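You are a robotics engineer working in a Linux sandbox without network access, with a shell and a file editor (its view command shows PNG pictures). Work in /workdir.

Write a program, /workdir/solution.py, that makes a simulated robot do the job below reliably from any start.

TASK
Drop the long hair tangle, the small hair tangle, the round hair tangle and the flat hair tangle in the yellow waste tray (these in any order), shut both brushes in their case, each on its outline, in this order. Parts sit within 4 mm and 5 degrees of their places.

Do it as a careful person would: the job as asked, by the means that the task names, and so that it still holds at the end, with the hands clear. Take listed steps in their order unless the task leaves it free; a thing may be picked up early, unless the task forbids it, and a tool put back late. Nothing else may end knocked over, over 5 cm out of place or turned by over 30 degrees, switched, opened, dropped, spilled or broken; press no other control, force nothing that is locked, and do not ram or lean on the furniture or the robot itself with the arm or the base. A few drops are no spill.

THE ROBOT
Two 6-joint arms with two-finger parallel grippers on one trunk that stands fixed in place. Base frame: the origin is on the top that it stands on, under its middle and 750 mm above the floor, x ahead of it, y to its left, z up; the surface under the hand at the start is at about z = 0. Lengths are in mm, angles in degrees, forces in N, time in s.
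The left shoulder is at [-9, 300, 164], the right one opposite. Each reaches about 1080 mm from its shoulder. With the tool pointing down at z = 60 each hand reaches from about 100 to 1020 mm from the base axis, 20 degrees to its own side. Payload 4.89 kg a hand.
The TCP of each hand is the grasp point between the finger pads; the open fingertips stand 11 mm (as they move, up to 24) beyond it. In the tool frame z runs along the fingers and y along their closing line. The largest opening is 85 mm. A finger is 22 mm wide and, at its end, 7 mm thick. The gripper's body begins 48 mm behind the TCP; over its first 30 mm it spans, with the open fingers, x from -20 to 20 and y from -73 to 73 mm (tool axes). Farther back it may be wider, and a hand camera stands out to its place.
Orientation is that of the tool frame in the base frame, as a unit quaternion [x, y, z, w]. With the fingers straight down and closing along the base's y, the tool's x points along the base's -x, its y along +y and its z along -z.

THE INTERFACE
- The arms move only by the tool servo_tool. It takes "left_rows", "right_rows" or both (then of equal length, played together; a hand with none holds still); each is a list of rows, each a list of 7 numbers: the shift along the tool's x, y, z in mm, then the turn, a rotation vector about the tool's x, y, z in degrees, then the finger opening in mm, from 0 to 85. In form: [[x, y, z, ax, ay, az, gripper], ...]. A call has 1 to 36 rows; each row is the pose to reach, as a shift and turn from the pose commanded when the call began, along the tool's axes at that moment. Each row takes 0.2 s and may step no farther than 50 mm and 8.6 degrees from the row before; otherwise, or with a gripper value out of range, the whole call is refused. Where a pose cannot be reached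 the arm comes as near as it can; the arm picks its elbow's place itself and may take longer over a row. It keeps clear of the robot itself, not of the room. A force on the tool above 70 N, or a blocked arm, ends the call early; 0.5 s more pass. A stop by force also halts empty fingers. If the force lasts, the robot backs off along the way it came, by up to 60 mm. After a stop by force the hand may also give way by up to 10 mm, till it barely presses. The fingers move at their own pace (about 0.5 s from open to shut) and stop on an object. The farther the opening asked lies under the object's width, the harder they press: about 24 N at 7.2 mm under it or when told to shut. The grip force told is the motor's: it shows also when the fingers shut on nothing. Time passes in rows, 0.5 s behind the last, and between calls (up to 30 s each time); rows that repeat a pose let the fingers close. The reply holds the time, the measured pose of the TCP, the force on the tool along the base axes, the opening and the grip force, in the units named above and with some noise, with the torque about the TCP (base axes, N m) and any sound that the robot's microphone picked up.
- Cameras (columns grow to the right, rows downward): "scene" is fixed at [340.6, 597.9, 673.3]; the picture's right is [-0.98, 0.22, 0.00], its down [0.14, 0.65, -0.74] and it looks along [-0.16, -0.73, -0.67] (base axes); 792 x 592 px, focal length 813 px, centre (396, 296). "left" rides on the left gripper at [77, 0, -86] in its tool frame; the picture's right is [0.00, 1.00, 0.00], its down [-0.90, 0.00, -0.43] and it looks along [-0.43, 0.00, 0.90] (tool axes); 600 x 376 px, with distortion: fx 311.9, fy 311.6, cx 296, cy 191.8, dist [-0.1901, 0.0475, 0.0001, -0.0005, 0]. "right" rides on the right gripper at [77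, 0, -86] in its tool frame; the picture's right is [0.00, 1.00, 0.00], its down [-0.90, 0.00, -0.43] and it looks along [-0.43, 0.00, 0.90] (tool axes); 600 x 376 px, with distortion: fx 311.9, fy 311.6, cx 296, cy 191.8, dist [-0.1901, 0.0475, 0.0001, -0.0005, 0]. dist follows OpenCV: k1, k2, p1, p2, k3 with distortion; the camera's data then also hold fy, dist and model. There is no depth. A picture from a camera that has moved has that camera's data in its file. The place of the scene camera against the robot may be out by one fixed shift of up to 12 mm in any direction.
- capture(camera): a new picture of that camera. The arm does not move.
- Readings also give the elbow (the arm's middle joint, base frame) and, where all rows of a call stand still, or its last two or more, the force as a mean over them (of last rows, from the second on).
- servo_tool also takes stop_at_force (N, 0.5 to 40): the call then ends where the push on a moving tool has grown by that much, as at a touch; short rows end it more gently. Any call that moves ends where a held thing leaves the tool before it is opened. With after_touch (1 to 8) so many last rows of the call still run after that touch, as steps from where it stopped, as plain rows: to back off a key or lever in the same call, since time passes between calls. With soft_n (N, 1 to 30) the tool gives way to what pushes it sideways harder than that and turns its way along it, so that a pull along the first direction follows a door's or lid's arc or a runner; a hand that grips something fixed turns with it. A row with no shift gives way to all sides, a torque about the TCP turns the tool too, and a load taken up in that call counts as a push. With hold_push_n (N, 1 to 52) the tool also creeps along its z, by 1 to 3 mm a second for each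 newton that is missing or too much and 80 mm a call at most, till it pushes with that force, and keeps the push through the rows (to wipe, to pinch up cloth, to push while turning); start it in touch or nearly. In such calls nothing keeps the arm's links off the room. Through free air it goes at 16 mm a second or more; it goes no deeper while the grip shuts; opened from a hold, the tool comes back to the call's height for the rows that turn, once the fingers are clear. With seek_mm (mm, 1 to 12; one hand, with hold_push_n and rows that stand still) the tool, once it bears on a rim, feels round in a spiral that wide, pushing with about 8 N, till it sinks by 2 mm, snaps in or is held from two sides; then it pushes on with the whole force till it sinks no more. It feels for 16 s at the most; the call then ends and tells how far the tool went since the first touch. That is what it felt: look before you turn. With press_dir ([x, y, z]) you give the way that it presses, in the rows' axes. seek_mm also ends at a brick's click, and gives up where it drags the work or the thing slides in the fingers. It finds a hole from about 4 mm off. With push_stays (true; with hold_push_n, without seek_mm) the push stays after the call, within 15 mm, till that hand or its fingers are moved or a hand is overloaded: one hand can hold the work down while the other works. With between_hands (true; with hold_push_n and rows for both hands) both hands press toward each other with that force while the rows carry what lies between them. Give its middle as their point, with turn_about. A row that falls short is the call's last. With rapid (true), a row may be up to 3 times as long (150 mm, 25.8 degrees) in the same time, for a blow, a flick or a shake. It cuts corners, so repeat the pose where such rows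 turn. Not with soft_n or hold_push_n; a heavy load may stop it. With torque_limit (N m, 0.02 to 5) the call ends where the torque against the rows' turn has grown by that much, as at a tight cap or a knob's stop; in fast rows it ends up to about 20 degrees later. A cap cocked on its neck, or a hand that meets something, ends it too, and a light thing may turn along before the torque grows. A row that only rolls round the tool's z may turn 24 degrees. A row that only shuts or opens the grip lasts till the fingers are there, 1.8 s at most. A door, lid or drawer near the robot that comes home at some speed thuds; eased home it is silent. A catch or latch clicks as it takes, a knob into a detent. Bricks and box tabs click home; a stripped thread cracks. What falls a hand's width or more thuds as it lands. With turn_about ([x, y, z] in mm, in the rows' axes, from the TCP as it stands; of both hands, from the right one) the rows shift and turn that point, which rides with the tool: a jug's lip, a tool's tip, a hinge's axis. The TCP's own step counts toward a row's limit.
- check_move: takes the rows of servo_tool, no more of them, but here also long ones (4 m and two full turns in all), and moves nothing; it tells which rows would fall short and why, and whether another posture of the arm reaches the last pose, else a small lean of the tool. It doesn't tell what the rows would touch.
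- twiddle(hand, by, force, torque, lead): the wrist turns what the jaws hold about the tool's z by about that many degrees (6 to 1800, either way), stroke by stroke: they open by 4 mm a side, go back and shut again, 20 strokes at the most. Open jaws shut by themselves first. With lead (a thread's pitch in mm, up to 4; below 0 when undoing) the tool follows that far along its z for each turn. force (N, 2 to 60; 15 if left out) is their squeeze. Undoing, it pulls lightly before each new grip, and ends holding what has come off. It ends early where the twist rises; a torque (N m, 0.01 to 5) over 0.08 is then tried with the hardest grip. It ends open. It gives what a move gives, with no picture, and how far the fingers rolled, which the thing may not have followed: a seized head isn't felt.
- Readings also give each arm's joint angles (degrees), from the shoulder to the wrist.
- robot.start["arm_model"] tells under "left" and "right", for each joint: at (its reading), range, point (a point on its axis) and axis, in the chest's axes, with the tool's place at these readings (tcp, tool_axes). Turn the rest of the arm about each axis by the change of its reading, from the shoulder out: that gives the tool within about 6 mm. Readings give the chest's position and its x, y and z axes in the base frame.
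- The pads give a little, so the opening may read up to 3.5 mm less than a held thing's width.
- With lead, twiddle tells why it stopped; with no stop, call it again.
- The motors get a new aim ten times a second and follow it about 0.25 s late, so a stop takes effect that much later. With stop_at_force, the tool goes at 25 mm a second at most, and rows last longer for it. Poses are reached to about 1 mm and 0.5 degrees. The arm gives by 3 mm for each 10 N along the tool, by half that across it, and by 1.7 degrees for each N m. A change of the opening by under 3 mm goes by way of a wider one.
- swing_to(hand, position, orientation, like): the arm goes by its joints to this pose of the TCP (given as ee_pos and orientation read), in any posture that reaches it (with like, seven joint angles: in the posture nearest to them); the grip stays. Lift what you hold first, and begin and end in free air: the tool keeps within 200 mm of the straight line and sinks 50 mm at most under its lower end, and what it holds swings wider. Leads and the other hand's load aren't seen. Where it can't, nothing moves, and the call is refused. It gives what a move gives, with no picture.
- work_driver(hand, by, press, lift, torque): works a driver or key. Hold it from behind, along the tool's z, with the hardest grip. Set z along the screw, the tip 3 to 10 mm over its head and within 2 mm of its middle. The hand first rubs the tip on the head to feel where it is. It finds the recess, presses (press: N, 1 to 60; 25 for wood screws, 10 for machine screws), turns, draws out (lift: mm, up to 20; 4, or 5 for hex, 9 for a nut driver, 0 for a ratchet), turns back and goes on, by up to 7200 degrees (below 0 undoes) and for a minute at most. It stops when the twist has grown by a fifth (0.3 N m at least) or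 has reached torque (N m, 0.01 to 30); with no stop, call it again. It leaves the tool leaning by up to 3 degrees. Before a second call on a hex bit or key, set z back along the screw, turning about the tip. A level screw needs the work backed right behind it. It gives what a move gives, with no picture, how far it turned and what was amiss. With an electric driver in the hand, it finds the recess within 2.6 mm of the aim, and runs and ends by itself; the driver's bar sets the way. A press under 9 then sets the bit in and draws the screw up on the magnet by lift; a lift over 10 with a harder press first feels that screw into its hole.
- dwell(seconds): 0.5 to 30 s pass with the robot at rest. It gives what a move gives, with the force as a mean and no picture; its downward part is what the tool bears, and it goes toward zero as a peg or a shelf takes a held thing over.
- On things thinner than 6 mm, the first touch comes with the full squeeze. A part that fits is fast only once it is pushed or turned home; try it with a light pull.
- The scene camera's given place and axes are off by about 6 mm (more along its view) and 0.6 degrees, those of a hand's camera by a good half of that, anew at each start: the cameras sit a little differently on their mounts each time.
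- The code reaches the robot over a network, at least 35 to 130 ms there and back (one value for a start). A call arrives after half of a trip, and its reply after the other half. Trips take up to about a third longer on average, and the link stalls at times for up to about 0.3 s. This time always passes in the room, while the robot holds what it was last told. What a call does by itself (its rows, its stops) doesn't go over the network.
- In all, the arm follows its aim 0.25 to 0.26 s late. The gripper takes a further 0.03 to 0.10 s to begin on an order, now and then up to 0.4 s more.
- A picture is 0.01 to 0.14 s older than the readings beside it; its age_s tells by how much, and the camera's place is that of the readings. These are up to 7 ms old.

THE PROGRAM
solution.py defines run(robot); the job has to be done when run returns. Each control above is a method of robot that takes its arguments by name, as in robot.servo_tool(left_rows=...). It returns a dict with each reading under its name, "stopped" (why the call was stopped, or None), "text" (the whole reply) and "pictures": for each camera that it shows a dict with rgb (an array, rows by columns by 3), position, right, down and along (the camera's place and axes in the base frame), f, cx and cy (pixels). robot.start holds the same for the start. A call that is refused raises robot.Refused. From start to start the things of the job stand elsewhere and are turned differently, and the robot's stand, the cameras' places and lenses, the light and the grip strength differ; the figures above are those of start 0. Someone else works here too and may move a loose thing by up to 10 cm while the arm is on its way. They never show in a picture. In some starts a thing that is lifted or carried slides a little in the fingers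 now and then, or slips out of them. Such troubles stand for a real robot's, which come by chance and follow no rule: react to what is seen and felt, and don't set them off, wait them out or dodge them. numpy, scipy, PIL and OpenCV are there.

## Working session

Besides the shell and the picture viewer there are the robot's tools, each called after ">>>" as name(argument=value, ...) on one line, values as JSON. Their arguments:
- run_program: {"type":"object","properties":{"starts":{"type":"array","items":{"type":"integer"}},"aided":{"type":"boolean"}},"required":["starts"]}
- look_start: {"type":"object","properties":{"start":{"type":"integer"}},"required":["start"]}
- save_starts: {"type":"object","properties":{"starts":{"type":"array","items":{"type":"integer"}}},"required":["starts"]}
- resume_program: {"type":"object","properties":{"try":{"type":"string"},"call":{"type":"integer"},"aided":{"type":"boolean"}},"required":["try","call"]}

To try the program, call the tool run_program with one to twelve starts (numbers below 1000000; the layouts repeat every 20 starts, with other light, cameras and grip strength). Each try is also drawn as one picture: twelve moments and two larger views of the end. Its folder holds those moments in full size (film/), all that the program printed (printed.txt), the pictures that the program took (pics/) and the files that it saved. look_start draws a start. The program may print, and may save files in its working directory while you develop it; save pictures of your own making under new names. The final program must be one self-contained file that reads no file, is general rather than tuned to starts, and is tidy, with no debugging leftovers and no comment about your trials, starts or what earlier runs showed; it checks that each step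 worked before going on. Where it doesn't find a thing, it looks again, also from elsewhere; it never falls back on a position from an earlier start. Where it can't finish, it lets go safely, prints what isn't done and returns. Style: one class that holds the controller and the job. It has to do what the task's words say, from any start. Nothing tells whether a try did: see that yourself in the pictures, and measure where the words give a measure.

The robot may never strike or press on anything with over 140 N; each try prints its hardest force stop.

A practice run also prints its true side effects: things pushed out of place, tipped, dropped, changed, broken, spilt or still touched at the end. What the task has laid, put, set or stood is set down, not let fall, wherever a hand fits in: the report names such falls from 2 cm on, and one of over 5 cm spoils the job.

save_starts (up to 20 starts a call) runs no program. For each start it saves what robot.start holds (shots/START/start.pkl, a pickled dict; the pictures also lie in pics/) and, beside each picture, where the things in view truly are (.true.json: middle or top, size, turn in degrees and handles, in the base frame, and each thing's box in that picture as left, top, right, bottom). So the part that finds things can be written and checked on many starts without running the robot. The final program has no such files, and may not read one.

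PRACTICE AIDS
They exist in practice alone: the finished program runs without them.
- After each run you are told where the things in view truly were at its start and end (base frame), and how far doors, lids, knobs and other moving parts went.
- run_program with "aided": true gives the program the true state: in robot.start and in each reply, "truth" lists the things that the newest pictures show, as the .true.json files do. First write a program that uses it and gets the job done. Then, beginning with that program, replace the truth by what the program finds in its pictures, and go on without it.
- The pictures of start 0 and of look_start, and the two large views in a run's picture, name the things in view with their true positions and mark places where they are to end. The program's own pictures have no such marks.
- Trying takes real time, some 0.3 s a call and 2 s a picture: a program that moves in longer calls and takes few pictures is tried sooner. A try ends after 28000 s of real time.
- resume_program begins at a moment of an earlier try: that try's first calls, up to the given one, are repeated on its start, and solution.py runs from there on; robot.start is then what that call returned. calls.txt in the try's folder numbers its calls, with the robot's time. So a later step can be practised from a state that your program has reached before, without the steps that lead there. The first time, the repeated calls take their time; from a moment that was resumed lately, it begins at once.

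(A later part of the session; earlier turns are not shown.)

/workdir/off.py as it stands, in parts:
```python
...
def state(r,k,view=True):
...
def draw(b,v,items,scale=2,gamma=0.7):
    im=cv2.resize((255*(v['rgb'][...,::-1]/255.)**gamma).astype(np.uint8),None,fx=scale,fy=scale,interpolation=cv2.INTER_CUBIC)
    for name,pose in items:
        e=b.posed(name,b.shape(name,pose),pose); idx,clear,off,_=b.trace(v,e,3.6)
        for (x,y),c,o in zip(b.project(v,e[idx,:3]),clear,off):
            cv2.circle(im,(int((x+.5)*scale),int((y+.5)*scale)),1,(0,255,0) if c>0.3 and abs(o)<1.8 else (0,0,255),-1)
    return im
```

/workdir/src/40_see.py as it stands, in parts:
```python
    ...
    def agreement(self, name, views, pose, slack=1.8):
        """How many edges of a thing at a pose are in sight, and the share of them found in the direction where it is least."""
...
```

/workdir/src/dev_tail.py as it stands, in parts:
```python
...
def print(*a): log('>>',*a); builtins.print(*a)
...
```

```bash
cd /workdir && cat src/40_see.py src/30_view.py
```

```text
    # ------------------------------------------------------------------ fitting shapes to pictures

    @staticmethod
    def rim(corners, low, high, contrast, centre=(0.0, 0.0), step=2.5):
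        """Edges of an upright wall along a line of corners that has the thing on its left.

        A row holds a point, the outward normals of the two faces that meet there, and the change of tint to expect inward.
        """
        corners = np.array(corners, float) + centre
        run = np.concatenate([[0], np.cumsum(np.linalg.norm(np.diff(corners, axis=0), axis=1))])
        marks = np.linspace(0, run[-1], int(np.ceil(run[-1] / step)) + 1)
        ends = np.column_stack([np.interp(marks, run, column) for column in corners.T])
        (x, y), (dx, dy) = (ends[1:] + ends[:-1]).T / 2, np.diff(ends, axis=0).T
        length, zero = np.hypot(dx, dy), np.zeros_like(x)
        return np.vstack([np.column_stack([x, y, zero + z, dy / length, -dx / length, zero, zero, zero, zero + cap,
                                           np.tile(contrast, (len(x), 1))]) for z, cap in ((low, -1), (high, 1))])

    @staticmethod
    def mirrored(half):
        """Closed line of corners from the half widths of a shape along its axis."""
        half = np.array(half, float)
        return np.vstack([half * [1, -1], half[::-1], half[:1] * [1, -1]])

    @classmethod
    def rounded(cls, length, width, radius):
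        """Closed line of corners round a rectangle of these half sizes with round corners."""
        a = np.radians(np.linspace(0, 90, 6))
        end = np.column_stack([length - radius + radius * np.sin(a), width - radius + radius * np.cos(a)])
        return cls.mirrored(np.vstack([end[::-1] * [-1, 1], end]))

    @staticmethod
    def turned(edges, turn, about=(0, 0, 0), shift=(0, 0, 0)):
        """Edges turned by a rotation vector (degrees) about a point, then shifted."""
        R = Rotation.from_rotvec(turn, degrees=True).as_matrix().T
        return np.hstack([(edges[:, :3] - about) @ R + about + shift, edges[:, 3:6] @ R, edges[:, 6:9] @ R, edges[:, 9:]])

    def shape(self, name, pose):
        """Edges of a thing in its own frame: those that stay, and those that tilt (a whole brush, or the case's lid)."""
        none = np.zeros((0, 12))
        if name == "tray":
            return self.rim(self.rounded(59.5, 79.7, 15), 7, 32.5, (0, -1.5, 0), step=4), none
        if name in BRUSHES:
            # A brush stands out from the counter by its colour, from the dark top before it and from the case by its brightness.
            colour, bright = np.array({"mint": ((-14, -5, 0), (2.5, 0, 1)), "pink": ((6, 0, 0), (-2, 0, 1))}[name])
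            contrast, head = (bright, HEAD[:3]) if pose[3] > 2 else (colour, HEAD)
            sides = np.vstack([self.rim(side, 5.5, 8.5, contrast)
                               for side in (np.vstack([HANDLE[::-1], HANDLE * [1, -1]]), head * [1, -1], head[::-1])])
            if pose[3] <= 2:
                sides[self.place(pose, sides[:, 0], sides[:, 1])[:, 0] < self.wall - COUNTER_DEPTH, 9:] = 0.3 * colour + (0, 0, 0.9)
            return none, np.vstack([sides, self.rim([(BAND[0], -8), (BAND[0], 8)], 13, 13, colour, step=1),
                                    self.rim([(BAND[1], 7), (BAND[1], -7)], 13, 13, colour, step=1),
                                    self.rim(self.rounded(4.8, 4.8, 4.8), 13, 13, (0, 0, -1.5), (HOLE, 0), step=1.5)])
        outline = np.vstack([self.rim(self.mirrored(OUTLINE), CASE_FLOOR, CASE_FLOOR, (0, 0, 1.3)),
                             self.rim(self.rounded(4, 4, 4), CASE_FLOOR, CASE_FLOOR, (0, 0, -1.3), (HOLE, 0), step=1.5)])
        inside = [self.turned(outline, (0, 0, 90), shift=(side, 0, 0)) for colour, side in OUTLINE_SIDE.items()
                  if colour not in self.seats and not self.lying_on(colour)]
        if name == "outlines":
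            return np.vstack(inside), none
        inside += [self.posed(colour, self.shape(colour, seat), seat) for colour, seat in self.seats.items() if pose[4] > 70]
        base, lid = (self.rim(self.rounded(78.7, 117.4, 10.5), *heights, (-2.5, 2.5, -0.3), step=4) for heights in ((1, 22), (25.5, 42.5)))
        lid = lid[np.abs(lid[:, 1]) > TAB_WIDTH / 2 + 4]
        if pose[4] < LID_AJAR:
            return base[base[:, 8] < 0], lid[lid[:, 8] > 0]
        return none if name == "lid" else np.vstack([base[base[:, 0] > -70]] + inside), lid[lid[:, 0] > -70]

    def posed(self, name, shape, pose):
        """Edges of a shape at a pose: x, y, yaw, z and tilt."""
        about = (NECK, 0, 7) if name in BRUSHES else (HINGE, 0, HINGE_Z)
        edges = np.vstack([shape[0], self.turned(shape[1], (0, -pose[4], 0), about)])
        return self.turned(edges, (0, 0, pose[2]), shift=(pose[0], pose[1], pose[3]))

    def trace(self, view, edges, reach, focus=0.4):
        """Look for edges within reach (mm) of where a view should show them; focus favours the nearer ones.

        Returns which edges are in sight, and for those how clear and how far off they are, and in which plane through the camera.
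        """
        at, axes = self.eye(view)
        back = at - edges[:, :3]
        sides = (edges[:, 3:6] * back).sum(1) > 0, (edges[:, 6:9] * back).sum(1) > 0
        index = np.flatnonzero(sides[0] != sides[1])
        edges, back = edges[index], back[index]
        tangent = np.cross(edges[:, 3:6], edges[:, 6:9])
        out = np.cross(tangent, back)
        out *= (np.sign((out * (edges[:, 3:6] + edges[:, 6:9])).sum(1)) / np.linalg.norm(out, axis=1))[:, None]
        steps, pixel = np.linspace(-reach, reach, 41), np.linalg.norm(back, axis=1)[:, None] / view["lens"][0]
        inner, outer = (self.sample(view, edges[:, None, :3] + (steps + k * pixel)[..., None] * out[:, None]) for k in (-1.6, 1.6))
        rise = ((inner - outer) * edges[:, None, 9:]).sum(-1)
        best = np.nan_to_num(rise * np.exp(-focus * (steps / reach) ** 2), nan=-9).argmax(1)
        planes = np.cross(steps[best, None] * out - back, tangent) @ axes.T
        planes /= np.linalg.norm(planes, axis=1)[:, None]
        seen = ~np.isnan(rise[:, 15:26]).any(1)
        return index[seen], rise[np.arange(len(best)), best][seen], steps[best][seen], planes[seen]

    def fit(self, name, views, pose, give, reaches=(8, 4, 3, 2.5), calibrate=False):
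        """Move a pose by about give at most (along, across, yaw, z, tilt), till the thing's edges lie on those in the views.

        Returns the pose and its agreement with the views.
        With calibrate, the error of the camera's mount is fitted too.
        """
        shape, camera = self.shape(name, pose), views[0]["camera"]
        first = np.concatenate([pose, self.mount_error[camera]])
        give = np.concatenate([give, np.array([2, 2, 4, 0.3, 0.3, 0.3]) * calibrate])
        free, amounts = np.flatnonzero(give), np.zeros(np.count_nonzero(give))

        def state(amounts):
            values = first.copy()
            values[free] += give[free] * amounts
            values[:2] = self.place(first, *(values - first)[:2])[:2]
            return values

        def misfit(amounts):
            values = state(amounts)
            points, parts = self.posed(name, shape, values[:5])[:, :3], []
            for view, (index, clear, _, planes) in zip(views, traces):
                at, axes = self.eye(view, values[5:] if calibrate else None)
                off = (((points[index] - at) @ axes.T) * planes).sum(1) / (0.5 + 0.25 * reach)
                parts.append(np.clip(2 * clear - 0.4, 0, 1) * np.sign(off) * np.sqrt(np.log1p(off * off)))
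            return np.concatenate(parts + [amounts])

        for reach in reaches:
            traces = [self.trace(view, self.posed(name, shape, state(amounts)[:5]), reach) for view in views]
            amounts = least_squares(misfit, amounts, method="lm").x
            self.mount_error[camera] = state(amounts)[5:]
        return state(amounts)[:5], *self.agreement(name, views, state(amounts)[:5])

    def agreement(self, name, views, pose, slack=1.8):
        """How many edges of a thing at a pose are in sight, and the share of them found in the direction where it is least."""
        shape, weights, found = self.shape(name, pose), [], []
        for view in views:
            index, clear, off, _ = self.trace(view, self.posed(name, shape, pose), 2 * slack, 1.5)
            weights.append(np.vstack(shape)[index, 3:5] ** 2)
            found.append((clear > 0.3) & (np.abs(off) < slack))
        weights = np.vstack(weights)
        return len(weights), ((np.concatenate(found) @ weights + 2) / (weights.sum(0) + 4)).min()

    def top_view(self, views, spot, length, width, z, cell):
        """Tints on a level grid of these half sizes round a spot, as the mean of the views; and the grid's points."""
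        points = self.place(spot, *np.meshgrid(np.arange(-length, length + 0.1, cell), np.arange(-width, width + 0.1, cell)), z)
        tints = np.array([self.sample(view, points) for view in views])
        count = (~np.isnan(tints)).sum(0)
        return np.where(count > 0, np.nansum(tints, 0) / np.maximum(count, 1), np.nan).astype(np.float32), points

    def patches(self, name):
        """Rough look of a thing from above: tint, weight, middle and half sizes of patches, each painted over the earlier ones."""
        if name == "tray":
            return [("yellow", -1, 0, 0, 85, 105), ("yellow", 0, 0, 0, 68, 88), ("yellow", 1, 0, 0, 56, 76)]
        if name in BRUSHES:
            return [(name, -0.6, -68, 0, 68, 38), (name, 0, -58, 0, 60, 23), (name, 1, -70, 0, 36, 13), (name, -1.5, -15, 0, 10, 9),
                    (name, 1, 12, 0, 9, 10), ("dark", 0.3, 66, 0, 38, 14)]
        patches = [("navy", 0.1, -164, 0, 72, 110)] if self.lid > 150 else []
        for colour, side in OUTLINE_SIDE.items():
            tint = colour if colour in self.seats else colour + " outline"
            patches += [(tint, -0.4, side, 0, 36, 135), (tint, 0, side, 0, 23, 118),
                        (tint, 1, side, -66, 12, 34), (tint, 1, side, 60, 14, 46)]
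        return patches

    def search(self, name, views, region, least):
        """The likeliest spots for a thing in a region (x, y, half length, half width), by its colours."""
        tint, points = self.top_view(views, (*region[:2], 0), *region[2:], {"tray": 22, "case": 6}.get(name, 14), 4)
        patches, half = self.patches(name), 260 if name == "case" else 140
        kinds = sorted({patch[0] for patch in patches})
        likeness = [np.nan_to_num(1 / (1 + (((tint - TINTS[kind][0]) / TINTS[kind][1]) ** 2).sum(-1) ** 2)) for kind in kinds]
        x, y = np.meshgrid(*[np.arange(-half, half + 1, 4)] * 2)
        yaws, scores = np.arange(-180, 0 if name == "tray" else 180, 4), []
        for cos, sin, _ in self.heading(yaws):
            kernels = np.zeros((len(kinds), *x.shape))
            for kind, weight, along, across, length, width in patches:
                kernels[kinds.index(kind)][(abs(x * cos + y * sin - along) <= length) & (abs(y * cos - x * sin - across) <= width)] = weight
            kernels /= kernels[kernels > 0].sum()
            scores.append(sum(cv2.filter2D(like, -1, kernel, borderType=cv2.BORDER_CONSTANT) for like, kernel in zip(likeness, kernels)))
        scores = np.array(scores, np.float32)
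        peaks = np.argwhere((scores == ndimage.maximum_filter(scores, 9, mode="wrap")) & (scores > max(least, 0.7 * scores.max())))
        peaks = sorted(map(tuple, peaks), key=lambda peak: -scores[peak])[:4]
        return [(*points[row, column, :2], yaws[k]) for k, row, column in peaks]

    def counter_edge(self, views):
        """How far ahead the dark top that the robot stands on meets the light counter."""
        tint, points = self.top_view(views, (250, -300, 0), 200, 500, 0, 4)
        light = np.nan_to_num(np.clip(tint[..., 2], -0.7, -0.3), nan=-0.5).mean(0)
        return points[0, np.convolve(np.diff(light), np.bartlett(15), "same").argmax(), 0]

    @staticmethod
    def blobs(mask, points, least):
        """Middles of the parts of a mask that have at least so many cells, the largest first."""
        labels, count = ndimage.label(mask)
        parts = sorted((points[labels == k] for k in range(1, count + 1)), key=len, reverse=True)
        return [part.mean(0) for part in parts if len(part) >= least]

    def hair_on(self, colour, view):
        """Where along a brush the tangles sit, from its neck to its tip."""
        spot = self.things[colour]
        tint, points = self.top_view([view], (*self.place(spot, 64)[:2], spot[2]), 56, 20, spot[3] + 31, 1)
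        if np.isnan(tint[8:-8, 14:-20]).mean() > 0.02:
            raise Trouble(f"the head of the {colour} brush is hidden")
        brown = cv2.GaussianBlur(np.nan_to_num(-tint[..., 1]), (0, 0), 2.5)
        hair = brown > np.maximum(0.135, 0.6 * ndimage.maximum_filter(brown, 31))
        places = [self.relative((*point[:2], 0), spot) for point in self.blobs(hair, points, 25)]
        alongs = np.sort([along for along, across, _ in places if along < 100 and abs(across) < 16])
        return [group.mean() for group in np.split(alongs, np.flatnonzero(np.diff(alongs) > 16) + 1) if len(group)]

    def loose_hair(self, view, near, reach):
        """Tangles that lie outside the tray within reach of a point: they are brown, and much darker than what is around them."""
        tint, points = self.top_view([view], (*near[:2], 0), reach + 40, reach + 40, 5, 1)
        red, blue, light = cv2.split(cv2.GaussianBlur(np.nan_to_num(tint), (0, 0), 2))
        dark = cv2.morphologyEx(light, cv2.MORPH_BLACKHAT, np.ones((61, 61), np.uint8))
        hair = (red > 0.1) & (blue < -0.09) & (blue > -2.2 * red) & (dark > 0.7) & (points[..., 0] < self.wall - 10)
        for z in (0, 15, 30):
            hair &= self.box_gap(points + (view["at"] - points) * z / view["at"][2], (*self.things["tray"][:3], 61, 81, 45)) > 0
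        return [point for point in self.blobs(hair, points, 20) if np.abs(point - near)[:2].max() < reach]

    def hair_in_tray(self, view):
        """Area (square mm) that hair covers round the next bare point of the tray's floor."""
        tint = self.top_view([view], (*self.drop_point()[:2], self.things["tray"][2]), 36, 40, 8, 1)[0]
        red, dark = (cv2.morphologyEx(cv2.GaussianBlur(np.nan_to_num(part), (0, 0), 1), cv2.MORPH_TOPHAT, np.ones((35, 35), np.uint8))
                     for part in (tint[..., 0], -tint[..., 2]))
        return ((red > 0.05) & (dark > 0.35))[16:-16, 18:-18].sum()

    # ------------------------------------------------------------------ what stands where

    def place(self, spot, along=0.0, across=0.0, z=0.0):
        """Point given in the frame of a thing at spot (x, y, yaw)."""
        along, across, z = (np.asarray(v, float)[..., None] for v in (along, across, z))
        return np.array([spot[0], spot[1], 0.0]) + along * self.heading(spot[2]) + across * self.heading(spot[2] + 90) + z * UP

    def relative(self, pose, spot):
        """A pose (x, y, yaw, z, tilt) in the frame of a thing at spot."""
        off = self.place(pose) - self.place(spot)
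        return np.array([off @ self.heading(spot[2]), off @ self.heading(spot[2] + 90), self.wrap(pose[2] - spot[2]), *pose[3:]])

    def outline_pose(self, colour):
        case = self.things["case"]
        return np.array([*self.place(case, OUTLINE_SIDE[colour])[:2], case[2] + 90, CASE_FLOOR, 0.0])

    def lying_on(self, outline):
        """The loose brush that covers an outline or is on its way there, or None."""
        goal = self.outline_pose(outline)
        return next((name for name in BRUSHES if name in self.things and np.linalg.norm((self.things[name] - goal)[:2]) < 25), None)

    @property
    def lid(self):
        return min(self.things["case"][4], LID_OPEN) if "case" in self.things else LID_OPEN

    def obstacles(self):
        """Named boxes that the arms keep off."""
        boxes = [("counter", (0, 0, 0, 3000, 3000, -8))]
        for name, spot in self.things.items():
            if name == "tray":
                parts = [(0, 0, 60, 80, 35)]
            elif name == "case":
                cos, sin, _ = self.heading(self.lid)
                parts = [(0, 0, 80, 118, 24)]
                parts += [(HINGE + (far - 43) * cos - 10 * sin, 0, 43 * abs(cos) + 14 * sin, 118, HINGE_Z + far * sin + 20 * max(cos, 0))
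                          for far in (85, 170)]
                parts += [(OUTLINE_SIDE[colour], 66, 18, 46, 34) for colour in self.seats]
            else:
                parts = [] if name == self.carried else [(67, 0, 45, 24, spot[3] + 36), (-45, 0, 67, 18, spot[3] + 14)]
            boxes += [(name, (*self.place(spot, along, across)[:2], spot[2], *size)) for along, across, *size in parts]
        # The toiletries stand to the left of the case, the taller ones farther off.
        return boxes + [("toiletries", (450, self.busy + start + 500, 0, 300, 500, height))
                        for start, height in ((20, 20), (170, 130), (320, 300))]

    def park(self, hand, make_way=True):
        p, R = self.rest[hand]
        if np.linalg.norm(self.aim[hand][0] - p) > 10:
            self.travel(hand, p, R, make_way=make_way)

    def parked(self, hand):
        """Balls around the other arm as it stands when parked."""
        mate = OTHER[hand]
        return self.body(mate, self.joints(mate, *self.rest[mate])[0], 85)

    # ------------------------------------------------------------------ cameras

    def snap(self, hand):
        """Take a picture with a hand's camera."""
        picture, balls = self.call("capture", camera=hand)["pictures"][hand], [MAST]
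        for arm in HANDS:
            c, r = self.body(arm, self.joints(arm, *self.pose(arm))[0], self.width(arm), berth=0)
            balls.append(np.delete(np.column_stack([c, r])[:BALLS], CAMERA if arm == hand else [], axis=0))
        axes = np.array([picture["right"], picture["down"], picture["along"]], float)
        return self.develop(dict(camera=hand, rgb=np.asarray(picture["rgb"])[..., :3], at=np.array(picture["position"], float),
                                 axes=axes, lens=self.lens(picture), balls=np.vstack(balls)))

    def develop(self, view):
        """Add the tint of each pixel to a view, with NaN where the robot is in the way.

        A tint is log red/green, log blue/green and log brightness, against the counter's white.
        """
        rgb = cv2.GaussianBlur(view["rgb"].astype(np.float32), (0, 0), 0.8)
        (rows, columns), (fx, fy, cx, cy, *bend), (at, axes) = rgb.shape[:2], view["lens"], self.eye(view)
        grid = np.stack(np.meshgrid(np.arange(1.5, columns, 4), np.arange(1.5, rows, 4)), -1)
        rays = cv2.undistortPoints(grid.reshape(-1, 1, 2), np.array([[fx, 0, cx], [0, fy, cy], [0, 0, 1]]), np.array(bend))
        rays = np.column_stack([rays[:, 0], np.ones(len(rays))]) @ axes
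        ends = at + rays * (at[2] - 20) / np.maximum(-rays[:, 2:], 0.05)
        blocked = self.hidden(at, ends, view["balls"][:, :3], view["balls"][:, 3] + 1).reshape(grid.shape[:2])
        blocked = cv2.resize(blocked.astype(np.float32), (columns, rows)) > 0.3
        if view["camera"] not in self.white:
            free = rgb[~blocked]
            self.white[view["camera"]] = np.median(free[free.sum(1) >= np.percentile(free.sum(1), 65)], axis=0)
        logs = np.log(rgb / self.white[view["camera"]] + 0.03)
        tint = np.dstack([logs[..., 0] - logs[..., 1], logs[..., 2] - logs[..., 1], logs.mean(2)])
        return dict(view, tint=np.where(blocked[..., None], np.nan, tint))

    @staticmethod
    def lens(picture):
        return np.array([picture["f"], picture.get("fy", picture["f"]), picture["cx"], picture["cy"],
                         *np.asarray(picture.get("dist", np.zeros(5)), float)[:5]])

    def eye(self, view, error=None):
        """Place and axes of a view's camera, with the error of its mount taken out."""
        error = self.mount_error[view["camera"]] if error is None else error
        return view["at"] + error[:3] @ view["axes"], Rotation.from_rotvec(error[3:], degrees=True).as_matrix().T @ view["axes"]

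    @staticmethod
    def pixels(lens, c):
        """Pixels of points given in the camera's frame; far outside the picture for those that it cannot see."""
        fx, fy, cx, cy, k1, k2, p1, p2, k3 = lens
        depth = np.maximum(c[..., 2], 1e-3)
        x, y = c[..., 0] / depth, c[..., 1] / depth
        r = np.minimum(x * x + y * y, 4.0)
        bend = 1 + r * (k1 + r * (k2 + r * k3))
        uv = np.stack([fx * (x * bend + 2 * p1 * x * y + p2 * (r + 2 * x * x)) + cx,
                       fy * (y * bend + p1 * (r + 2 * y * y) + 2 * p2 * x * y) + cy], -1)
        return np.where((r < 4.0)[..., None], uv, -1000.0)

    def project(self, view, points, error=None):
        at, axes = self.eye(view, error)
        return self.pixels(view["lens"], (points - at) @ axes.T)

    def sample(self, view, points):
        """Tints that a view shows at these points."""
        where = self.project(view, points).reshape(-1, 2).T[::-1]
        return np.stack([ndimage.map_coordinates(view["tint"][..., k], where, order=1, cval=np.nan) for k in range(3)],
                        -1).reshape(points.shape)

    @staticmethod
    def hidden(eye, points, centres, radii):
        """Whether balls stand between an eye and each point."""
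        rays, to = points - eye[..., None, :], centres - eye[..., None, :]
        length = np.linalg.norm(rays, axis=-1)[..., None]
        along = np.minimum(rays @ np.swapaxes(to, -1, -2) / length, length)
        off = (to * to).sum(-1)[..., None, :] - 2 * along * (rays @ np.swapaxes(to, -1, -2) / length) + along ** 2
        return ((off < radii ** 2) & (along > 0)).any(-1)

    def vantage(self, hand, points, height, yaws, shun=(), slant=(0, 0)):
        """Tool pose from which a hand's camera sees points best, about this high and at this slant (x, y) above them."""
        opening = self.viewing_grip(hand)
        choices = itertools.product(yaws, ((25, 0), (8, 0), (40, 0), (35, 50), (35, -50)), (-0.3, 0, 0.3), (-0.3, 0, 0.3))
        yaw, lean, swing, dx, dy = np.array([(a, *b, c, d) for a, b, c, d in choices], float).T
        R = self.attitude(yaw, lean, yaw + 180 + swing)
        eye = points.mean(0) + height * np.column_stack([dx, dy, np.ones_like(dx)])
        mount, axes, lens, size = self.mount[hand]
        p = eye - R @ mount
        fits = self.room(hand, p, R, opening=opening, other=self.parked(hand)) > 24
        for used in shun:
            fits &= np.linalg.norm(p - used, axis=1) > 50
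        if not fits.any():
            raise Trouble(f"the {hand} hand finds no place to look from")
        p, R, eye, aside = p[fits], R[fits], eye[fits], np.hypot(dx - slant[0], dy - slant[1])[fits]
        q = self.joints(hand, p, R)[0]
        c, r = self.body(hand, q, opening, berth=0)
        keep = np.delete(np.arange(BALLS), CAMERA)
        uv = self.pixels(lens, (points - eye[:, None]) @ R @ axes.T)
        seen = ((uv > 12) & (uv < size - 12)).all(-1) & ~self.hidden(eye, points, c[:, keep], r[keep] + 3)
        score = 10 * seen.mean(1) - 2 * aside - 0.25 * np.abs(q - self.angles(hand)).max(1) - np.abs(uv - size / 2).mean((1, 2)) / 400
        return p[score.argmax()], R[score.argmax()]

    def viewing_grip(self, hand):
        """The fingers open out of the camera's way, unless they pinch hair."""
        return 0.0 if hand == "right" and self.pinching else 85.0

    def look(self, hand, points, height, yaws, **wishes):
        """Take a hand's camera to where it sees these points, and return the view."""
        self.travel(hand, *self.vantage(hand, points, height, yaws, **wishes), self.viewing_grip(hand))
        return self.snap(hand)
```

```bash
cd /workdir && grep -n "Setback" runs/043_start61017/log.txt; n=$(grep -n "the lid is not where" runs/043_start61017/log.txt | head -1 | cut -d: -f1); sed -n "$((n-45)),$((n+40))p" runs/043_start61017/log.txt | cut -c1-200; ls runs/043_start61017 runs/043_start61017/pics | head -120; cat off.py
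```

```text
268:>> Setback: the lid is not where it was.
301:>> Setback: found no better place for the case.
316:>> Setback: could not find: case.
331:>> Setback: could not find: case.
346:>> Setback: could not find: case.
    pic 40 right stow/inspect
     fit mint -> (array([ 408.26, -264.9 ,  -20.38,    4.  ,    0.  ]), 139, np.float64(0.9655027448705747))
     fit case -> (array([ 397.31, -296.43, -110.33,    0.  ,  176.  ]), 254, np.float64(0.9806866396409022))
     relative [ 408.26 -264.9   -20.38    4.      0.  ] -> [-0.69 -1.63 -0.06  4.    0.  ]
     relative [ 408.26 -264.9   -20.38    4.      0.  ] -> [-33.37  -0.69  89.94   4.     0.  ]
461 stow pink
461 inspect pink
    pic 41 right stow/inspect
     fit pink -> (array([ 335.77, -427.15,  -26.8 ,    0.  ,    0.  ]), 199, np.float64(0.926041651723857))
464 inspect case right
    pic 42 right stow/lay_in/inspect
     fit case -> (array([ 396.61, -297.26, -110.33,    0.  ,  176.  ]), 557, np.float64(0.9904749215623492))
469 carry pink [ 384.45 -330.08  -20.33    4.      0.  ] ('right', 0, -12, -13.0)
    pic 43 right stow/lay_in/carry/take_hold
     fit pink -> (array([ 335.31, -427.  ,  -26.78,    0.  ,    0.  ]), 199, np.float64(0.9027180472954209))
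     agree (199, np.float64(0.9058712248275741))
    play stow/lay_in/carry/take_hold/move right None off [-0.24 -0.32  0.07] w 35.2 
     grip right -> 21.1
    pic 44 right stow/lay_in/carry
     agree (216, np.float64(0.8928466489857658))
     fit pink -> (array([ 384.57, -331.64,  -20.44,   49.47,    0.  ]), 111, np.float64(0.7505090905450327))
     landing_pose right -> (array([ 377.17, -326.35,   31.43]), array([[-0.92,  0.35, -0.19],
       [ 0.34,  0.94,  0.08],
       [ 0.21,  0.  , -0.98]]))
    play stow/lay_in/carry/move right stopped in row 12 (right hand): the force on the tool changed by as much as was asked; the commanded pose now lies on the row's line, as far along as the tool got
     grip right -> 33.2
491 inspect pink
    pic 45 right stow/inspect
     fit pink -> (array([ 385.45, -330.06,  -20.49,    4.  ,    0.  ]), 139, np.float64(0.9655027448705747))
     fit case -> (array([ 397.06, -296.14, -110.35,    0.  ,  176.  ]), 264, np.float64(0.9848201373750167))
     relative [ 385.45 -330.06  -20.49    4.      0.  ] -> [ 0.91 -0.85 -0.14  4.    0.  ]
     relative [ 385.45 -330.06  -20.49    4.      0.  ] -> [35.85  0.91 89.86  4.    0.  ]
494 stow mint
494 inspect mint
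    pic 46 right stow/inspect
     fit mint -> (array([ 408.15, -265.07,  -20.47,    4.  ,    0.  ]), 139, np.float64(0.9655027448705747))
     fit case -> (array([ 397.47, -296.74, -110.26,    0.  ,  176.  ]), 204, np.float64(0.9760070559909622))
     relative [ 408.15 -265.07  -20.47    4.      0.  ] -> [-0.95 -1.59 -0.21  4.    0.  ]
     relative [ 408.15 -265.07  -20.47    4.      0.  ] -> [-33.41  -0.95  89.79   4.     0.  ]
497 inspect case
    pic 47 right shut_lid/inspect
     fit case -> (array([ 397.27, -295.8 , -110.32,    0.  ,  176.  ]), 460, np.float64(0.9911905477423066))
500 swing_lid 1 [82.0]
    pic 48 right shut_lid/swing_lid
     agree (93, np.float64(0.3429758889052392))
   ! swing_lid the lid is not where it was {'left': (0.3, [399.1, 300.2, 416.5]), 'right': (58.4, [495.3, -28.0, 88.6])}
>> Setback: the lid is not where it was.
505 back_off
507 survey
    pic 49 left survey
    pic 50 right survey
    pic 51 right survey
     search case -> [(np.float64(392.0), np.float64(-296.0), np.int64(-112))]
     search tray -> [(np.float64(364.0), np.float64(-704.0), np.int64(-104)), (np.float64(368.0), np.float64(-704.0), np.int64(-176)), (np.float64(376.0), np.float64(-708.0), np.int64(-24))]
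528 inspect case
    pic 52 right shut_lid/inspect
     fit case -> (array([ 396.44, -296.98, -110.51,    0.  ,  176.  ]), 505, np.float64(0.9915439925777351))
534 swing_lid 1 [82.0]
    pic 53 right shut_lid/swing_lid
     agree (113, np.float64(0.404571899320373))
    play shut_lid/swing_lid/move right None off [ 0.35 -0.25  0.35] w 58.7 
     grip right -> 43.9
     grip right -> 55.2
558 inspect case
    pic 54 right shut_lid/inspect
     fit case -> (array([ 395.18, -303.58, -110.05,    0.  ,   83.82]), 437, np.float64(0.9899992921195769))
561 swing_lid -1 [0, 12, 25, 40]
561 drag case [ 364.32 -388.12 -110.05    0.     83.82]
561 drag case [ 433.14 -385.18 -110.05    0.     83.82]
561 drag case [ 313.57 -341.54 -110.05    0.     83.82]
561 drag case [ 310.63 -272.72 -110.05    0.     83.82]
561 drag case [ 476.78 -265.62 -110.05    0.     83.82]
561 drag case [ 350.6  -425.7  -110.05    0.     83.82]
561 drag case [ 450.01 -421.45 -110.05    0.     83.82]
561 drag case [ 277.31 -358.41 -110.05    0.     83.82]
561 drag case [ 273.06 -259.01 -110.05    0.     83.82]
561 drag case [ 340.34 -185.71 -110.05    0.     83.82]
561 drag case [ 439.75 -181.46 -110.05    0.     83.82]
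   ! swing_lid found no better place for the case {'left': (85.1, [399.3, 300.7, 416.6]), 'right': (85.2, [408.1, -266.3, 234.1])}
>> Setback: found no better place for the case.
561 back_off
561 survey
    pic 55 left survey
    pic 56 right survey
    pic 57 right survey
     search case -> []
runs/043_start61017:
calls.txt
film
film.png
log.txt
meta.pkl
pics
printed.txt
solution.py

runs/043_start61017/pics:
000_left.json
000_left.png
000_right.json
000_right.png
000_scene.json
000_scene.png
003_left.json
003_left.png
007_right.json
007_right.png
010_right.json
010_right.png
015_left.json
015_left.png
017_left.json
017_left.png
020_left.json
020_left.png
026_right.json
026_right.png
028_right.json
028_right.png
031_right.json
031_right.png
037_right.json
037_right.png
039_right.json
039_right.png
042_right.json
042_right.png
044_right.json
044_right.png
052_right.json
052_right.png
060_right.json
060_right.png
063_right.json
063_right.png
076_right.json
076_right.png
081_right.json
081_right.png
095_right.json
095_right.png
103_right.json
103_right.png
105_right.json
105_right.png
109_right.json
109_right.png
122_right.json
122_right.png
130_right.json
130_right.png
133_right.json
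133_right.png
135_right.json
135_right.png
137_right.json
137_right.png
150_right.json
150_right.png
153_right.json
153_right.png
166_right.json
166_right.png
173_right.json
173_right.png
176_right.json
176_right.png
181_right.json
181_right.png
194_right.json
194_right.png
201_right.json
201_right.png
203_right.json
203_right.png
206_right.json
206_right.png
208_right.json
208_right.png
210_right.json
210_right.png
216_right.json
216_right.png
223_right.json
223_right.png
225_right.json
225_right.png
227_right.json
227_right.png
229_right.json
229_right.png
236_right.json
236_right.png
242_right.json
242_right.png
244_right.json
244_right.png
246_right.json
246_right.png
249_right.json
249_right.png
254_left.json
254_left.png
257_right.json
257_right.png
259_right.json
"""offline helpers: rebuild job state from a run's meta.pkl"""
import pickle, glob, json, numpy as np, cv2, importlib.util, os
np.set_printoptions(linewidth=200,suppress=True,precision=2)
def load_mod():
    src=''.join(open(f).read() for f in sorted(glob.glob('/workdir/src/[0-9]*.py')))
    import types
    m=types.ModuleType('sol'); exec(compile(src,'sol','exec'),m.__dict__); return m
S=load_mod()
class Fake:
    class Refused(Exception): pass
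    def __init__(s,n): s.start=pickle.load(open(f'/workdir/shots/{n%20}/start.pkl','rb'))
def rundir(r):
    return r if os.path.isdir(r) else sorted(glob.glob(f'/workdir/runs/{r}*'))[0]
_meta={}
def meta(r):
    d=rundir(r)
    if d not in _meta: _meta[d]=pickle.load(open(d+'/meta.pkl','rb'))
    return _meta[d]
def picfile(r,k):
    fs=sorted(f for f in glob.glob(rundir(r)+'/pics/*.png') if not os.path.basename(f).startswith('000'))
    return fs[k]
def state(r,k,view=True):
    d=rundir(r); M=meta(r)[k]
    b=S.BrushJob(Fake(int(d.split('start')[-1])))
    b.things={n:x.copy() for n,x in M['things'].items()}; b.seats=dict(M['seats']); b.carried=M['carried']
    b.mount_error=dict(M['err']); b.white=dict(M['white']); b.wall=M['wall']; b.busy=M['busy']; b.aim=dict(M['pose'])
    from scipy.spatial.transform import Rotation
    for h in S.HANDS:
        b.now[h+'_ee_pos']=M['pose'][h][0]; b.now[h+'_orientation']=Rotation.from_matrix(M['pose'][h][1]).as_quat(); b.now[h+'_grip_width']=M['w'][h]; b.opening[h]=min(85,M['w'][h])
    v=None
    if view:
        v=dict(M['view'],rgb=cv2.imread(picfile(r,k))[...,::-1]); v=b.develop(v)
    return b,v
def draw(b,v,items,scale=2,gamma=0.7):
    im=cv2.resize((255*(v['rgb'][...,::-1]/255.)**gamma).astype(np.uint8),None,fx=scale,fy=scale,interpolation=cv2.INTER_CUBIC)
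    for name,pose in items:
        e=b.posed(name,b.shape(name,pose),pose); idx,clear,off,_=b.trace(v,e,3.6)
        for (x,y),c,o in zip(b.project(v,e[idx,:3]),clear,off):
            cv2.circle(im,(int((x+.5)*scale),int((y+.5)*scale)),1,(0,255,0) if c>0.3 and abs(o)<1.8 else (0,0,255),-1)
    return im
```

```bash
cd /workdir && cat src/10_kin.py src/20_move.py; grep -c ok g2.log; grep -v "| ok" g2.log
```

```text
    def __init__(self, robot):
        self.robot = robot
        self.now = dict(robot.start)
        chest = np.array(robot.start["chest position"], float)
        model = robot.start["arm_model"]
        self.base = {h: chest + model[h]["point"][0] for h in HANDS}
        self.limits = {h: np.radians(np.delete(np.array(model[h]["range"], float), 2, axis=0)) for h in HANDS}
        self.aim = {h: self.pose(h) for h in HANDS}
        self.doubt = {h: 0.5 for h in HANDS}
        self.opening = {h: min(85.0, self.now[h + "_grip_width"]) for h in HANDS}
        self.load = {h: None for h in HANDS}
        # Poses (x, y, yaw, z, tilt) of the loose things, the case's tilt being its lid's; and those of brushes in the case.
        self.things, self.seats = {}, {}
        self.wall, self.busy = 590.0, 250.0
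        self.carried, self.picked_at = None, None
        self.pinching = self.clicked = self.shut = False
        self.binned = self.setbacks = 0
        self.pinched_at, self.doubted, self.case_shift = [], [], np.zeros(5)
        self.rest = {"left": (np.array([400.0, 300, 420]), self.attitude(0)), "right": (np.array([250.0, -760, 330]), self.attitude(45))}
        self.mount, self.mount_error, self.white = {}, {hand: np.zeros(6) for hand in HANDS}, {}
        for hand in HANDS:
            picture, (p, R) = robot.start["pictures"][hand], self.pose(hand)
            axes = np.array([picture["right"], picture["down"], picture["along"]], float) @ R
            self.mount[hand] = (picture["position"] - p) @ R, axes, self.lens(picture), np.array(picture["rgb"].shape[1::-1])
        self.rng = np.random.default_rng(0)

    # ------------------------------------------------------------------ geometry

    @staticmethod
    def heading(angle):
        """Level unit vector at this angle (degrees) from the base's x."""
        a = np.radians(angle)
        return np.stack([np.cos(a), np.sin(a), np.zeros_like(a)], -1)

    @staticmethod
    def wrap(angle):
        return (angle + 180.0) % 360.0 - 180.0

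    @classmethod
    def attitude(cls, yaw, lean=0.0, toward=0.0):
        """Tool axes: fingers down, camera opposite to the heading yaw, then leant to point toward a heading."""
        yaw, lean, toward = np.broadcast_arrays(*(np.asarray(v, float) for v in (yaw, lean, toward)))
        down = np.stack([-cls.heading(yaw), cls.heading(yaw + 90), -UP * np.ones(yaw.shape + (1,))], -1)
        turn = cls.heading(toward - 90) * np.radians(lean)[..., None]
        return Rotation.from_rotvec(turn.reshape(-1, 3)).as_matrix().reshape(down.shape) @ down

    @staticmethod
    def tip(opening):
        """How far the fingertips stand beyond the TCP at this opening."""
        return np.interp(opening, [0, 12, 30, 40, 50, 60, 70, 85], [23.8, 24.1, 23.5, 22.5, 20.9, 18.8, 16.2, 11.0])

    def joints(self, hand, p, R):
        """Joint angles (radians) for tool poses in the working posture, and how far (degrees) they are from a limit."""
        side = 1.0 if hand == "right" else -1.0
        t = R[..., 2]
        w = p - TOOL * t - self.base[hand]
        rho = np.hypot(w[..., 0], w[..., 1])
        psi = np.arctan2(w[..., 1], w[..., 0]) - side * np.arcsin(np.minimum(OFFSET / rho, 1))
        e, n = self.heading(np.degrees(psi)), self.heading(np.degrees(psi) + 90)
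        q5 = np.arccos(np.clip(side * (t * n).sum(-1), -1, 1))
        beta = np.arctan2(-(t * e).sum(-1), -t[..., 2])
        link = e * np.cos(beta)[..., None] - UP * np.sin(beta)[..., None]
        r, z = (w * e).sum(-1) - WRIST * np.cos(beta), w[..., 2] + WRIST * np.sin(beta)
        q3 = np.arccos(np.clip((r * r + z * z - UPPER ** 2 - FORE ** 2) / (2 * UPPER * FORE), -1, 1))
        q1 = np.arctan2(r, z) - np.arctan2(FORE * np.sin(q3), UPPER + FORE * np.cos(q3))
        q6 = np.arctan2(side * (np.cross(-link, R[..., 0]) * t).sum(-1), -(link * R[..., 0]).sum(-1))
        q = np.stack([side * psi, q1, q3, q1 + q3 - beta, q5, q6], -1)
        low, high = self.limits[hand].T + np.radians([[0, 0, 14, 0, 188, 0], [0, 0, 0, 0, -8, 0]])
        slack = np.degrees(np.minimum(q - low, high - q).min(-1))
        return q, np.minimum(slack, (rho - OFFSET - 25) / 3)

    def linkage(self, hand, q):
        """Elbow, wrist joint, wrist centre, side axis, wrist link and tool pose for joint angles."""
        side = 1.0 if hand == "right" else -1.0
        psi = np.degrees(side * q[..., 0])
        e, n = self.heading(psi), side * self.heading(psi + 90)
        q1, q3, q4, q5, q6 = (q[..., k, None] for k in range(1, 6))
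        beta = q1 + q3 - q4
        elbow = self.base[hand] + UPPER * (e * np.sin(q1) + UP * np.cos(q1))
        wrist = elbow + FORE * (e * np.sin(q1 + q3) + UP * np.cos(q1 + q3))
        link = e * np.cos(beta) - UP * np.sin(beta)
        t = n * np.cos(q5) - (UP * np.cos(beta) + e * np.sin(beta)) * np.sin(q5)
        x = -link * np.cos(q6) - side * np.cross(t, link) * np.sin(q6)
        centre = wrist + OFFSET * n + WRIST * link
        return elbow, wrist, centre, n, link, centre + TOOL * t, np.stack([x, np.cross(t, x), t], -1)

    def hand_balls(self, opening):
        """Balls (x, y, z, radius in the tool frame) around the gripper and its camera; the last six are the fingers."""
        half, tip = opening / 2, self.tip(opening)
        balls = [(0, 0, -150, 41), (0, 0, -118, 41), (80, 0, -98, 23), (50, 0, -114, 13), (-46, 0, -88, 22),
                 (-46, 0, -112, 22), (0, 18, -76, 27), (0, -18, -76, 27)]
        for s in (1, -1):
            balls += [(0, s * (42 + 0.2 * half), -60 - 0.5 * half, 20), (0, s * (24 + 0.8 * half), tip - 62, 20),
                      (0, s * (half + 14), tip - 46, 18)]
        for s in (1, -1):
            balls += [(0, s * (half + 4), tip - 24, 13), (5, s * (half + 3), tip - 7, 7), (-5, s * (half + 3), tip - 7, 7)]
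        return np.array(balls, float)

    def body(self, hand, q, opening=None, berth=1.0):
        """Centres and radii of balls around the whole arm, from the foot to the fingers and what they carry.

        With berth, the links' balls take in the distance that the robot keeps from itself. Several openings give the hand at each.
        """
        elbow, wrist, centre, n, link, p, R = self.linkage(hand, q)
        foot = self.base[hand] + 0 * n
        bars = [(foot - 135 * UP, foot + 10 * UP, 3, 68, 26), (foot + 70 * n, foot + 158 * n, 3, 62, 26),
                (foot + 138 * n + (elbow - foot) / 8, elbow + 138 * n, 8, 51, 26), (elbow + 15 * n, elbow + 150 * n, 4, 60, 12),
                (elbow + 7 * n + (wrist - elbow) / 9, wrist + 7 * n, 9, 42, 12), (wrist - 15 * n, wrist + 95 * n, 4, 43, 4),
                (centre - 118 * link, centre - 40 * link, 3, 43, 4), (centre - 20 * R[..., 2], centre + 58 * R[..., 2], 3, 43, 0)]
        balls = np.vstack([self.hand_balls(each) for each in np.unique(self.opening[hand] if opening is None else opening)])
        if self.load[hand] is not None:
            balls = np.vstack([balls, self.load[hand]])
        centres = [a + (b - a) * k for a, b, count, *_ in bars for k in np.linspace(0, 1, count)]
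        centres = np.concatenate([np.stack(centres, -2), p[..., None, :] + balls[:, :3] @ np.swapaxes(R, -1, -2)], -2)
        return centres, np.concatenate([[r + berth * more for _, _, count, r, more in bars for _ in range(count)], balls[:, 3]])

    @staticmethod
    def gap(a, ra, b, rb):
        """Least distance between two sets of balls."""
        d2 = (a * a).sum(-1)[..., :, None] + (b * b).sum(-1)[..., None, :] - 2 * a @ np.swapaxes(b, -1, -2)
        return (np.sqrt(np.maximum(d2, 0)) - ra[:, None] - rb).min((-1, -2))

    def box_gap(self, points, box):
        """Distance of points from an upright box (x, y, yaw, half length, half width, height) on the counter."""
        x, y, yaw, length, width, height = box
        d = points - [x, y, 0]
        out = np.stack([abs(d @ self.heading(yaw)) - length, abs(d @ self.heading(yaw + 90)) - width, d[..., 2] - height], -1)
        return np.linalg.norm(np.maximum(out, 0), axis=-1) + np.minimum(out.max(-1), 0)

    def clearance(self, hand, q, opening=None, touch=(), other=True):
        """Room (mm) left around an arm at these joint angles; its fingers and load may meet the things in touch."""
        c, r = self.body(hand, q, opening)
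        gaps = [self.gap(c[..., WRIST_LINK:, :], r[WRIST_LINK:], c[..., :UPPER_ARM + 6, :], r[:UPPER_ARM + 6]) - 5,
                self.gap(c[..., GRIPPER:, :], r[GRIPPER:], c[..., FOREARM:WRIST_LINK + 1, :], r[FOREARM:WRIST_LINK + 1]) + 20,
                self.gap(c[..., FOREARM:, :], r[FOREARM:], MAST[:, :3], MAST[:, 3]),
                (self.wall - c[..., 0] - r).min(-1)]
        if other:
            mate = OTHER[hand]
            gaps.append(self.gap(c, r, *(self.body(mate, self.angles(mate)) if other is True else other)))
        for name, box in self.obstacles():
            part = slice(FOREARM, FINGERS if name in touch else None)
            gaps.append((self.box_gap(c[..., part, :], box) - r[part]).min(-1))
        return np.min(gaps, axis=0)

    def room(self, hand, p, R, **how):
        """Clearance at tool poses; negative where they are out of reach."""
        q, slack = self.joints(hand, np.asarray(p, float), R)
        return np.minimum(self.clearance(hand, q, **how), 4 * slack - 4)

    # ------------------------------------------------------------------ moving

    def pose(self, hand):
        return np.array(self.now[hand + "_ee_pos"], float), Rotation.from_quat(self.now[hand + "_orientation"]).as_matrix()

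    def angles(self, hand):
        return self.joints(hand, *self.aim[hand])[0]

    def width(self, hand):
        return self.now[hand + "_grip_width"]

    def call(self, control, **arguments):
        try:
            reply = getattr(self.robot, control)(**arguments)
        except self.robot.Refused as refusal:
            raise Trouble(f"{control} was refused: {refusal}") from refusal
        self.now.update(reply)
        self.clicked = self.clicked or "click" in str(reply.get("heard"))
        return reply

    def play(self, hand, poses, openings=None, **options):
        """Run one hand through poses, a row each. Returns why it was stopped, or None."""
        poses = list(poses)
        openings = [self.opening[hand]] * len(poses) if openings is None else list(openings)
        while poses:
            p0, R0 = self.aim[hand]
            rows = []
            for (p, R), opening in zip(poses[:36], openings):
                turn = Rotation.from_matrix(R0.T @ R).as_rotvec(degrees=True)
                if rows and np.linalg.norm(turn) > 120:
                    break
                rows.append([float(v) for v in (*(R0.T @ (p - p0)), *turn, np.clip(opening, 0, 85))])
            reply = self.call("servo_tool", **{hand + "_rows": rows}, **options)
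            self.opening[hand] = rows[-1][6]
            goal, (p, R) = poses[len(rows) - 1], self.pose(hand)
            miss = np.linalg.norm(goal[0] - p)
            if reply["stopped"] or "hold_push_n" in options or miss > 8:
                self.aim[hand], self.doubt[hand] = (p, R), 1.0
                return reply["stopped"] or (None if "hold_push_n" in options else "fell short")
            # The commanded pose is not told, so after a stop it is learnt again from moves in free air.
            free = np.linalg.norm(self.now[hand + "_wrist_force"]) < 2.5 and np.abs(rows[-1][:6]).max() > 1
            gain = self.doubt[hand] / (self.doubt[hand] + 1) if free else 0.0
            self.doubt[hand] *= 1 - gain
            self.aim[hand] = self.between(goal, (p, R), gain)
            poses, openings = poses[len(rows):], openings[len(rows):]
        return None

    @staticmethod
    def between(a, b, k):
        turn = Rotation.from_matrix(a[1].T @ b[1]).as_rotvec()
        return a[0] + (b[0] - a[0]) * k, a[1] @ Rotation.from_rotvec(turn * k).as_matrix()

    def line(self, a, b, step, turn=6.0):
        angle = np.degrees(Rotation.from_matrix(a[1].T @ b[1]).magnitude())
        count = int(max(1, np.ceil(np.linalg.norm(b[0] - a[0]) / step), np.ceil(angle / turn)))
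        return [self.between(a, b, k / count) for k in range(1, count + 1)]

    def move(self, hand, p, R=None, step=15.0, opening=None, **options):
        """Go in a straight line, step mm a row."""
        goal = np.asarray(p, float), self.aim[hand][1] if R is None else R
        poses = self.line(self.aim[hand], goal, step) + [goal]
        return self.play(hand, poses, None if opening is None else [opening] * len(poses), **options)

    def rise(self, hand, by, step=12.0):
        return self.move(hand, self.aim[hand][0] + by * UP, step=step)

    def grip(self, hand, opening):
        """Open or shut the fingers in place, and return the width that they stop at."""
        self.play(hand, [self.aim[hand]] * 2, [opening] * 2)
        return self.width(hand)

    def leg(self, hand, qa, qb, straight):
        """Joint angles along the way between two postures, with the tool going straight or as the joints take it."""
        k = np.linspace(0, 1, int(np.degrees(np.abs(qb - qa).max()) / 1.5) + 8)[:, None]
        q = qa + (qb - qa) * k
        p, R = self.linkage(hand, q)[5:]
        return self.joints(hand, p[0] + (p[-1] - p[0]) * k, R)[0] if straight else q

    def grow_trees(self, hand, ends, clear):
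        """Postures that link two ends by clear legs, found by growing a random tree from each; or None."""
        trees = [[(q, None)] for q in ends]

        def extend(tree, target):
            near = int(np.argmin([np.linalg.norm((q - target) * [3, 3, 2, 1, 1, 0.6]) for q, _ in tree]))
            way = self.leg(hand, tree[near][0], target, False)
            count = int(np.append(clear(way), False).argmin())
            if count > 2:
                tree.append((way[-1 if count == len(way) else count * 3 // 4], near))
            return count > 2, count == len(way)

        def branch(tree):
            nodes = [tree[-1]]
            while nodes[-1][1] is not None:
                nodes.append(tree[nodes[-1][1]])
            return [q for q, _ in nodes]

        for n in range(1200):
            own, other = trees[n % 2], trees[1 - n % 2]
            spread = np.array([0.3, 0.2, 0.25, 0.4, 0.4, 0.6]) * (1 + n / 800)
            target = ends[0] + (ends[1] - ends[0]) * self.rng.uniform(0, 1, 6) + self.rng.normal(0, spread)
            if extend(own, target)[0] and extend(other, own[-1][0])[1]:
                return branch(trees[0])[::-1] + branch(trees[1])[1:]
        return None

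    def route(self, hand, p, R, opening, margin=22.0):
        """Legs of a clear way to a pose: direct, over the top, or round what is in between.

        Away from its ends, the way also leads above all that may have been moved on the counter; only a brush is carried low.
        """
        def height(q):
            c, r = self.body(hand, q, opening)
            return (c[..., 2] - r)[..., FOREARM:].min(-1)

        ends = np.array([self.angles(hand), self.joints(hand, p, R)[0]])
        end_places, end_axes = self.linkage(hand, ends)[5:]
        end_room, end_height = self.room(hand, end_places, end_axes, opening=opening), height(ends)
        cruise = CRUISE if self.load[hand] is None else 0.0

        def clear(q):
            at, axes = self.linkage(hand, q)[5:]
            far = np.linalg.norm(at[:, None] - end_places, axis=-1)
            roomy = self.room(hand, at, axes, opening=opening) >= np.minimum(margin, (end_room - 3 + 0.08 * far).min(1))
            high = height(q) >= np.minimum(cruise, (end_height - 6 + 0.1 * far).min(1))
            smooth = np.abs(np.diff(q, axis=0, prepend=q[:1])).max(1) < 0.25
            return roomy & high & smooth & (np.abs(self.joints(hand, at, axes)[0] - q).max(1) < 0.01)

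        def link(postures):
            """Legs through these postures, leaving out those that a short cut saves."""
            for k, straight in itertools.product(range(len(postures) - 1, 0, -1), (True, False)):
                way = self.leg(hand, postures[0], postures[k], straight)
                if clear(way).all():
                    rest = link(postures[k:]) if k < len(postures) - 1 else []
                    return None if rest is None else [way] + rest
            return None

        for by in (25, 60, 110, 170):
            raised = np.column_stack([end_places[:, :2], np.full(2, end_places[:, 2].max() + by)])
            legs = link([ends[0], *self.joints(hand, raised, end_axes)[0], ends[1]])
            if legs:
                return legs
        postures = self.grow_trees(hand, ends, clear) if end_room.min() > -10 else None
        legs = postures and link(postures)
        if not legs:
            raise Trouble(f"no clear way for the {hand} hand")
        return legs

    def travel(self, hand, p, R, opening=None, step=36.0, make_way=True, keep_off=30.0):
        """Go to a pose through free air by a clear way; the other arm makes way if need be."""
        p = np.asarray(p, float)
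        opening = self.opening[hand] if opening is None else opening
        openings, mate = (opening, self.opening[hand]), OTHER[hand]
        arrived = self.body(hand, self.joints(hand, p, R)[0], opening)
        make_way = make_way and self.gap(*arrived, *self.parked(hand)) > -15
        if make_way and self.gap(*arrived, *self.body(mate, self.angles(mate))) < keep_off:
            self.park(mate, False)
        if self.gap(*arrived, *self.body(mate, self.angles(mate))) < -15:
            raise Trouble(f"the {mate} arm is in the way")
        try:
            legs = self.route(hand, p, R, openings)
        except Trouble:
            if not make_way:
                raise
            self.park(mate, False)
            legs = self.route(hand, p, R, openings)
        poses = []
        for q in legs:
            at, axes = self.linkage(hand, q)[5:]
            turns = np.degrees(Rotation.from_matrix(np.swapaxes(axes[:-1], 1, 2) @ axes[1:]).magnitude())
            cost = np.max([np.linalg.norm(np.diff(at, axis=0), axis=1) / step, turns / (step / 5.2),
                           np.degrees(np.abs(np.diff(q, axis=0)).max(1)) / 9], axis=0)
            cost = np.concatenate([[0], np.cumsum(cost + 1e-6)])
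            marks = np.concatenate([[0.4], np.arange(1.2, cost[-1] - 0.5, 1.0), [cost[-1] - 0.3, cost[-1]]])
            q = np.stack([np.interp(np.sort(marks), cost, column) for column in q.T], -1)
            poses += zip(*self.linkage(hand, q)[5:])
        stopped = self.play(hand, poses + [(p, R)], [opening] * (len(poses) + 1))
        if stopped:
            raise Trouble(f"the {hand} hand was stopped on its way: {stopped}")

96
207 tray cpu 37 route 0  | found no better place for the mint brush. 
213 tray cpu 27 route 0 set | found no better place for the pink brush. 
239 case cpu 11 route 0  | found no better place for the mint brush. 
277 tray cpu 75 route 0 set | found no better place for the pink brush. 
```

```bash
cd /workdir && cat > t22.py <<'E'
from off import *
ims=[]
for k in (48,53):
    b,v=state('043_start61017',k)
    print(b.things['case'], b.agreement('lid',[v],b.things['case'],4.5))
    ims.append(draw(b,v,[('lid',b.things['case'])]))
cv2.imwrite('v/a.png',np.vstack(ims))
E
python3 t22.py; grep -h -A2 "shut_lid/swing_lid" runs/04[0-3]*/log.txt runs/03*/log.txt | grep agree | sed 's/.*agree (//; s/np.float64(//; s/))//' | awk '{printf "%s%.2f  ", $1, $2}'
```

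```text
[ 397.27 -295.8  -110.32    0.    176.  ] (93, np.float64(0.3429758889052392))
[ 396.44 -296.98 -110.51    0.    176.  ] (113, np.float64(0.404571899320373))
331,0.99  329,0.99  82,0.55  118,0.96  328,0.98  105,0.59  107,0.76  93,0.34  113,0.40  99,0.96  102,0.92  82,0.30  90,0.34  83,0.28  81,0.28  99,0.63  80,0.62  65,0.87  115,0.96  100,0.94  81,0.27  118,0.04  118,0.08  118,0.04  118,0.08  82,0.95  79,0.68  76,0.79  118,0.85  90,0.96  92,0.96  109,0.94  104,0.49  108,0.03  103,0.39  90,0.47  116,0.86  
```

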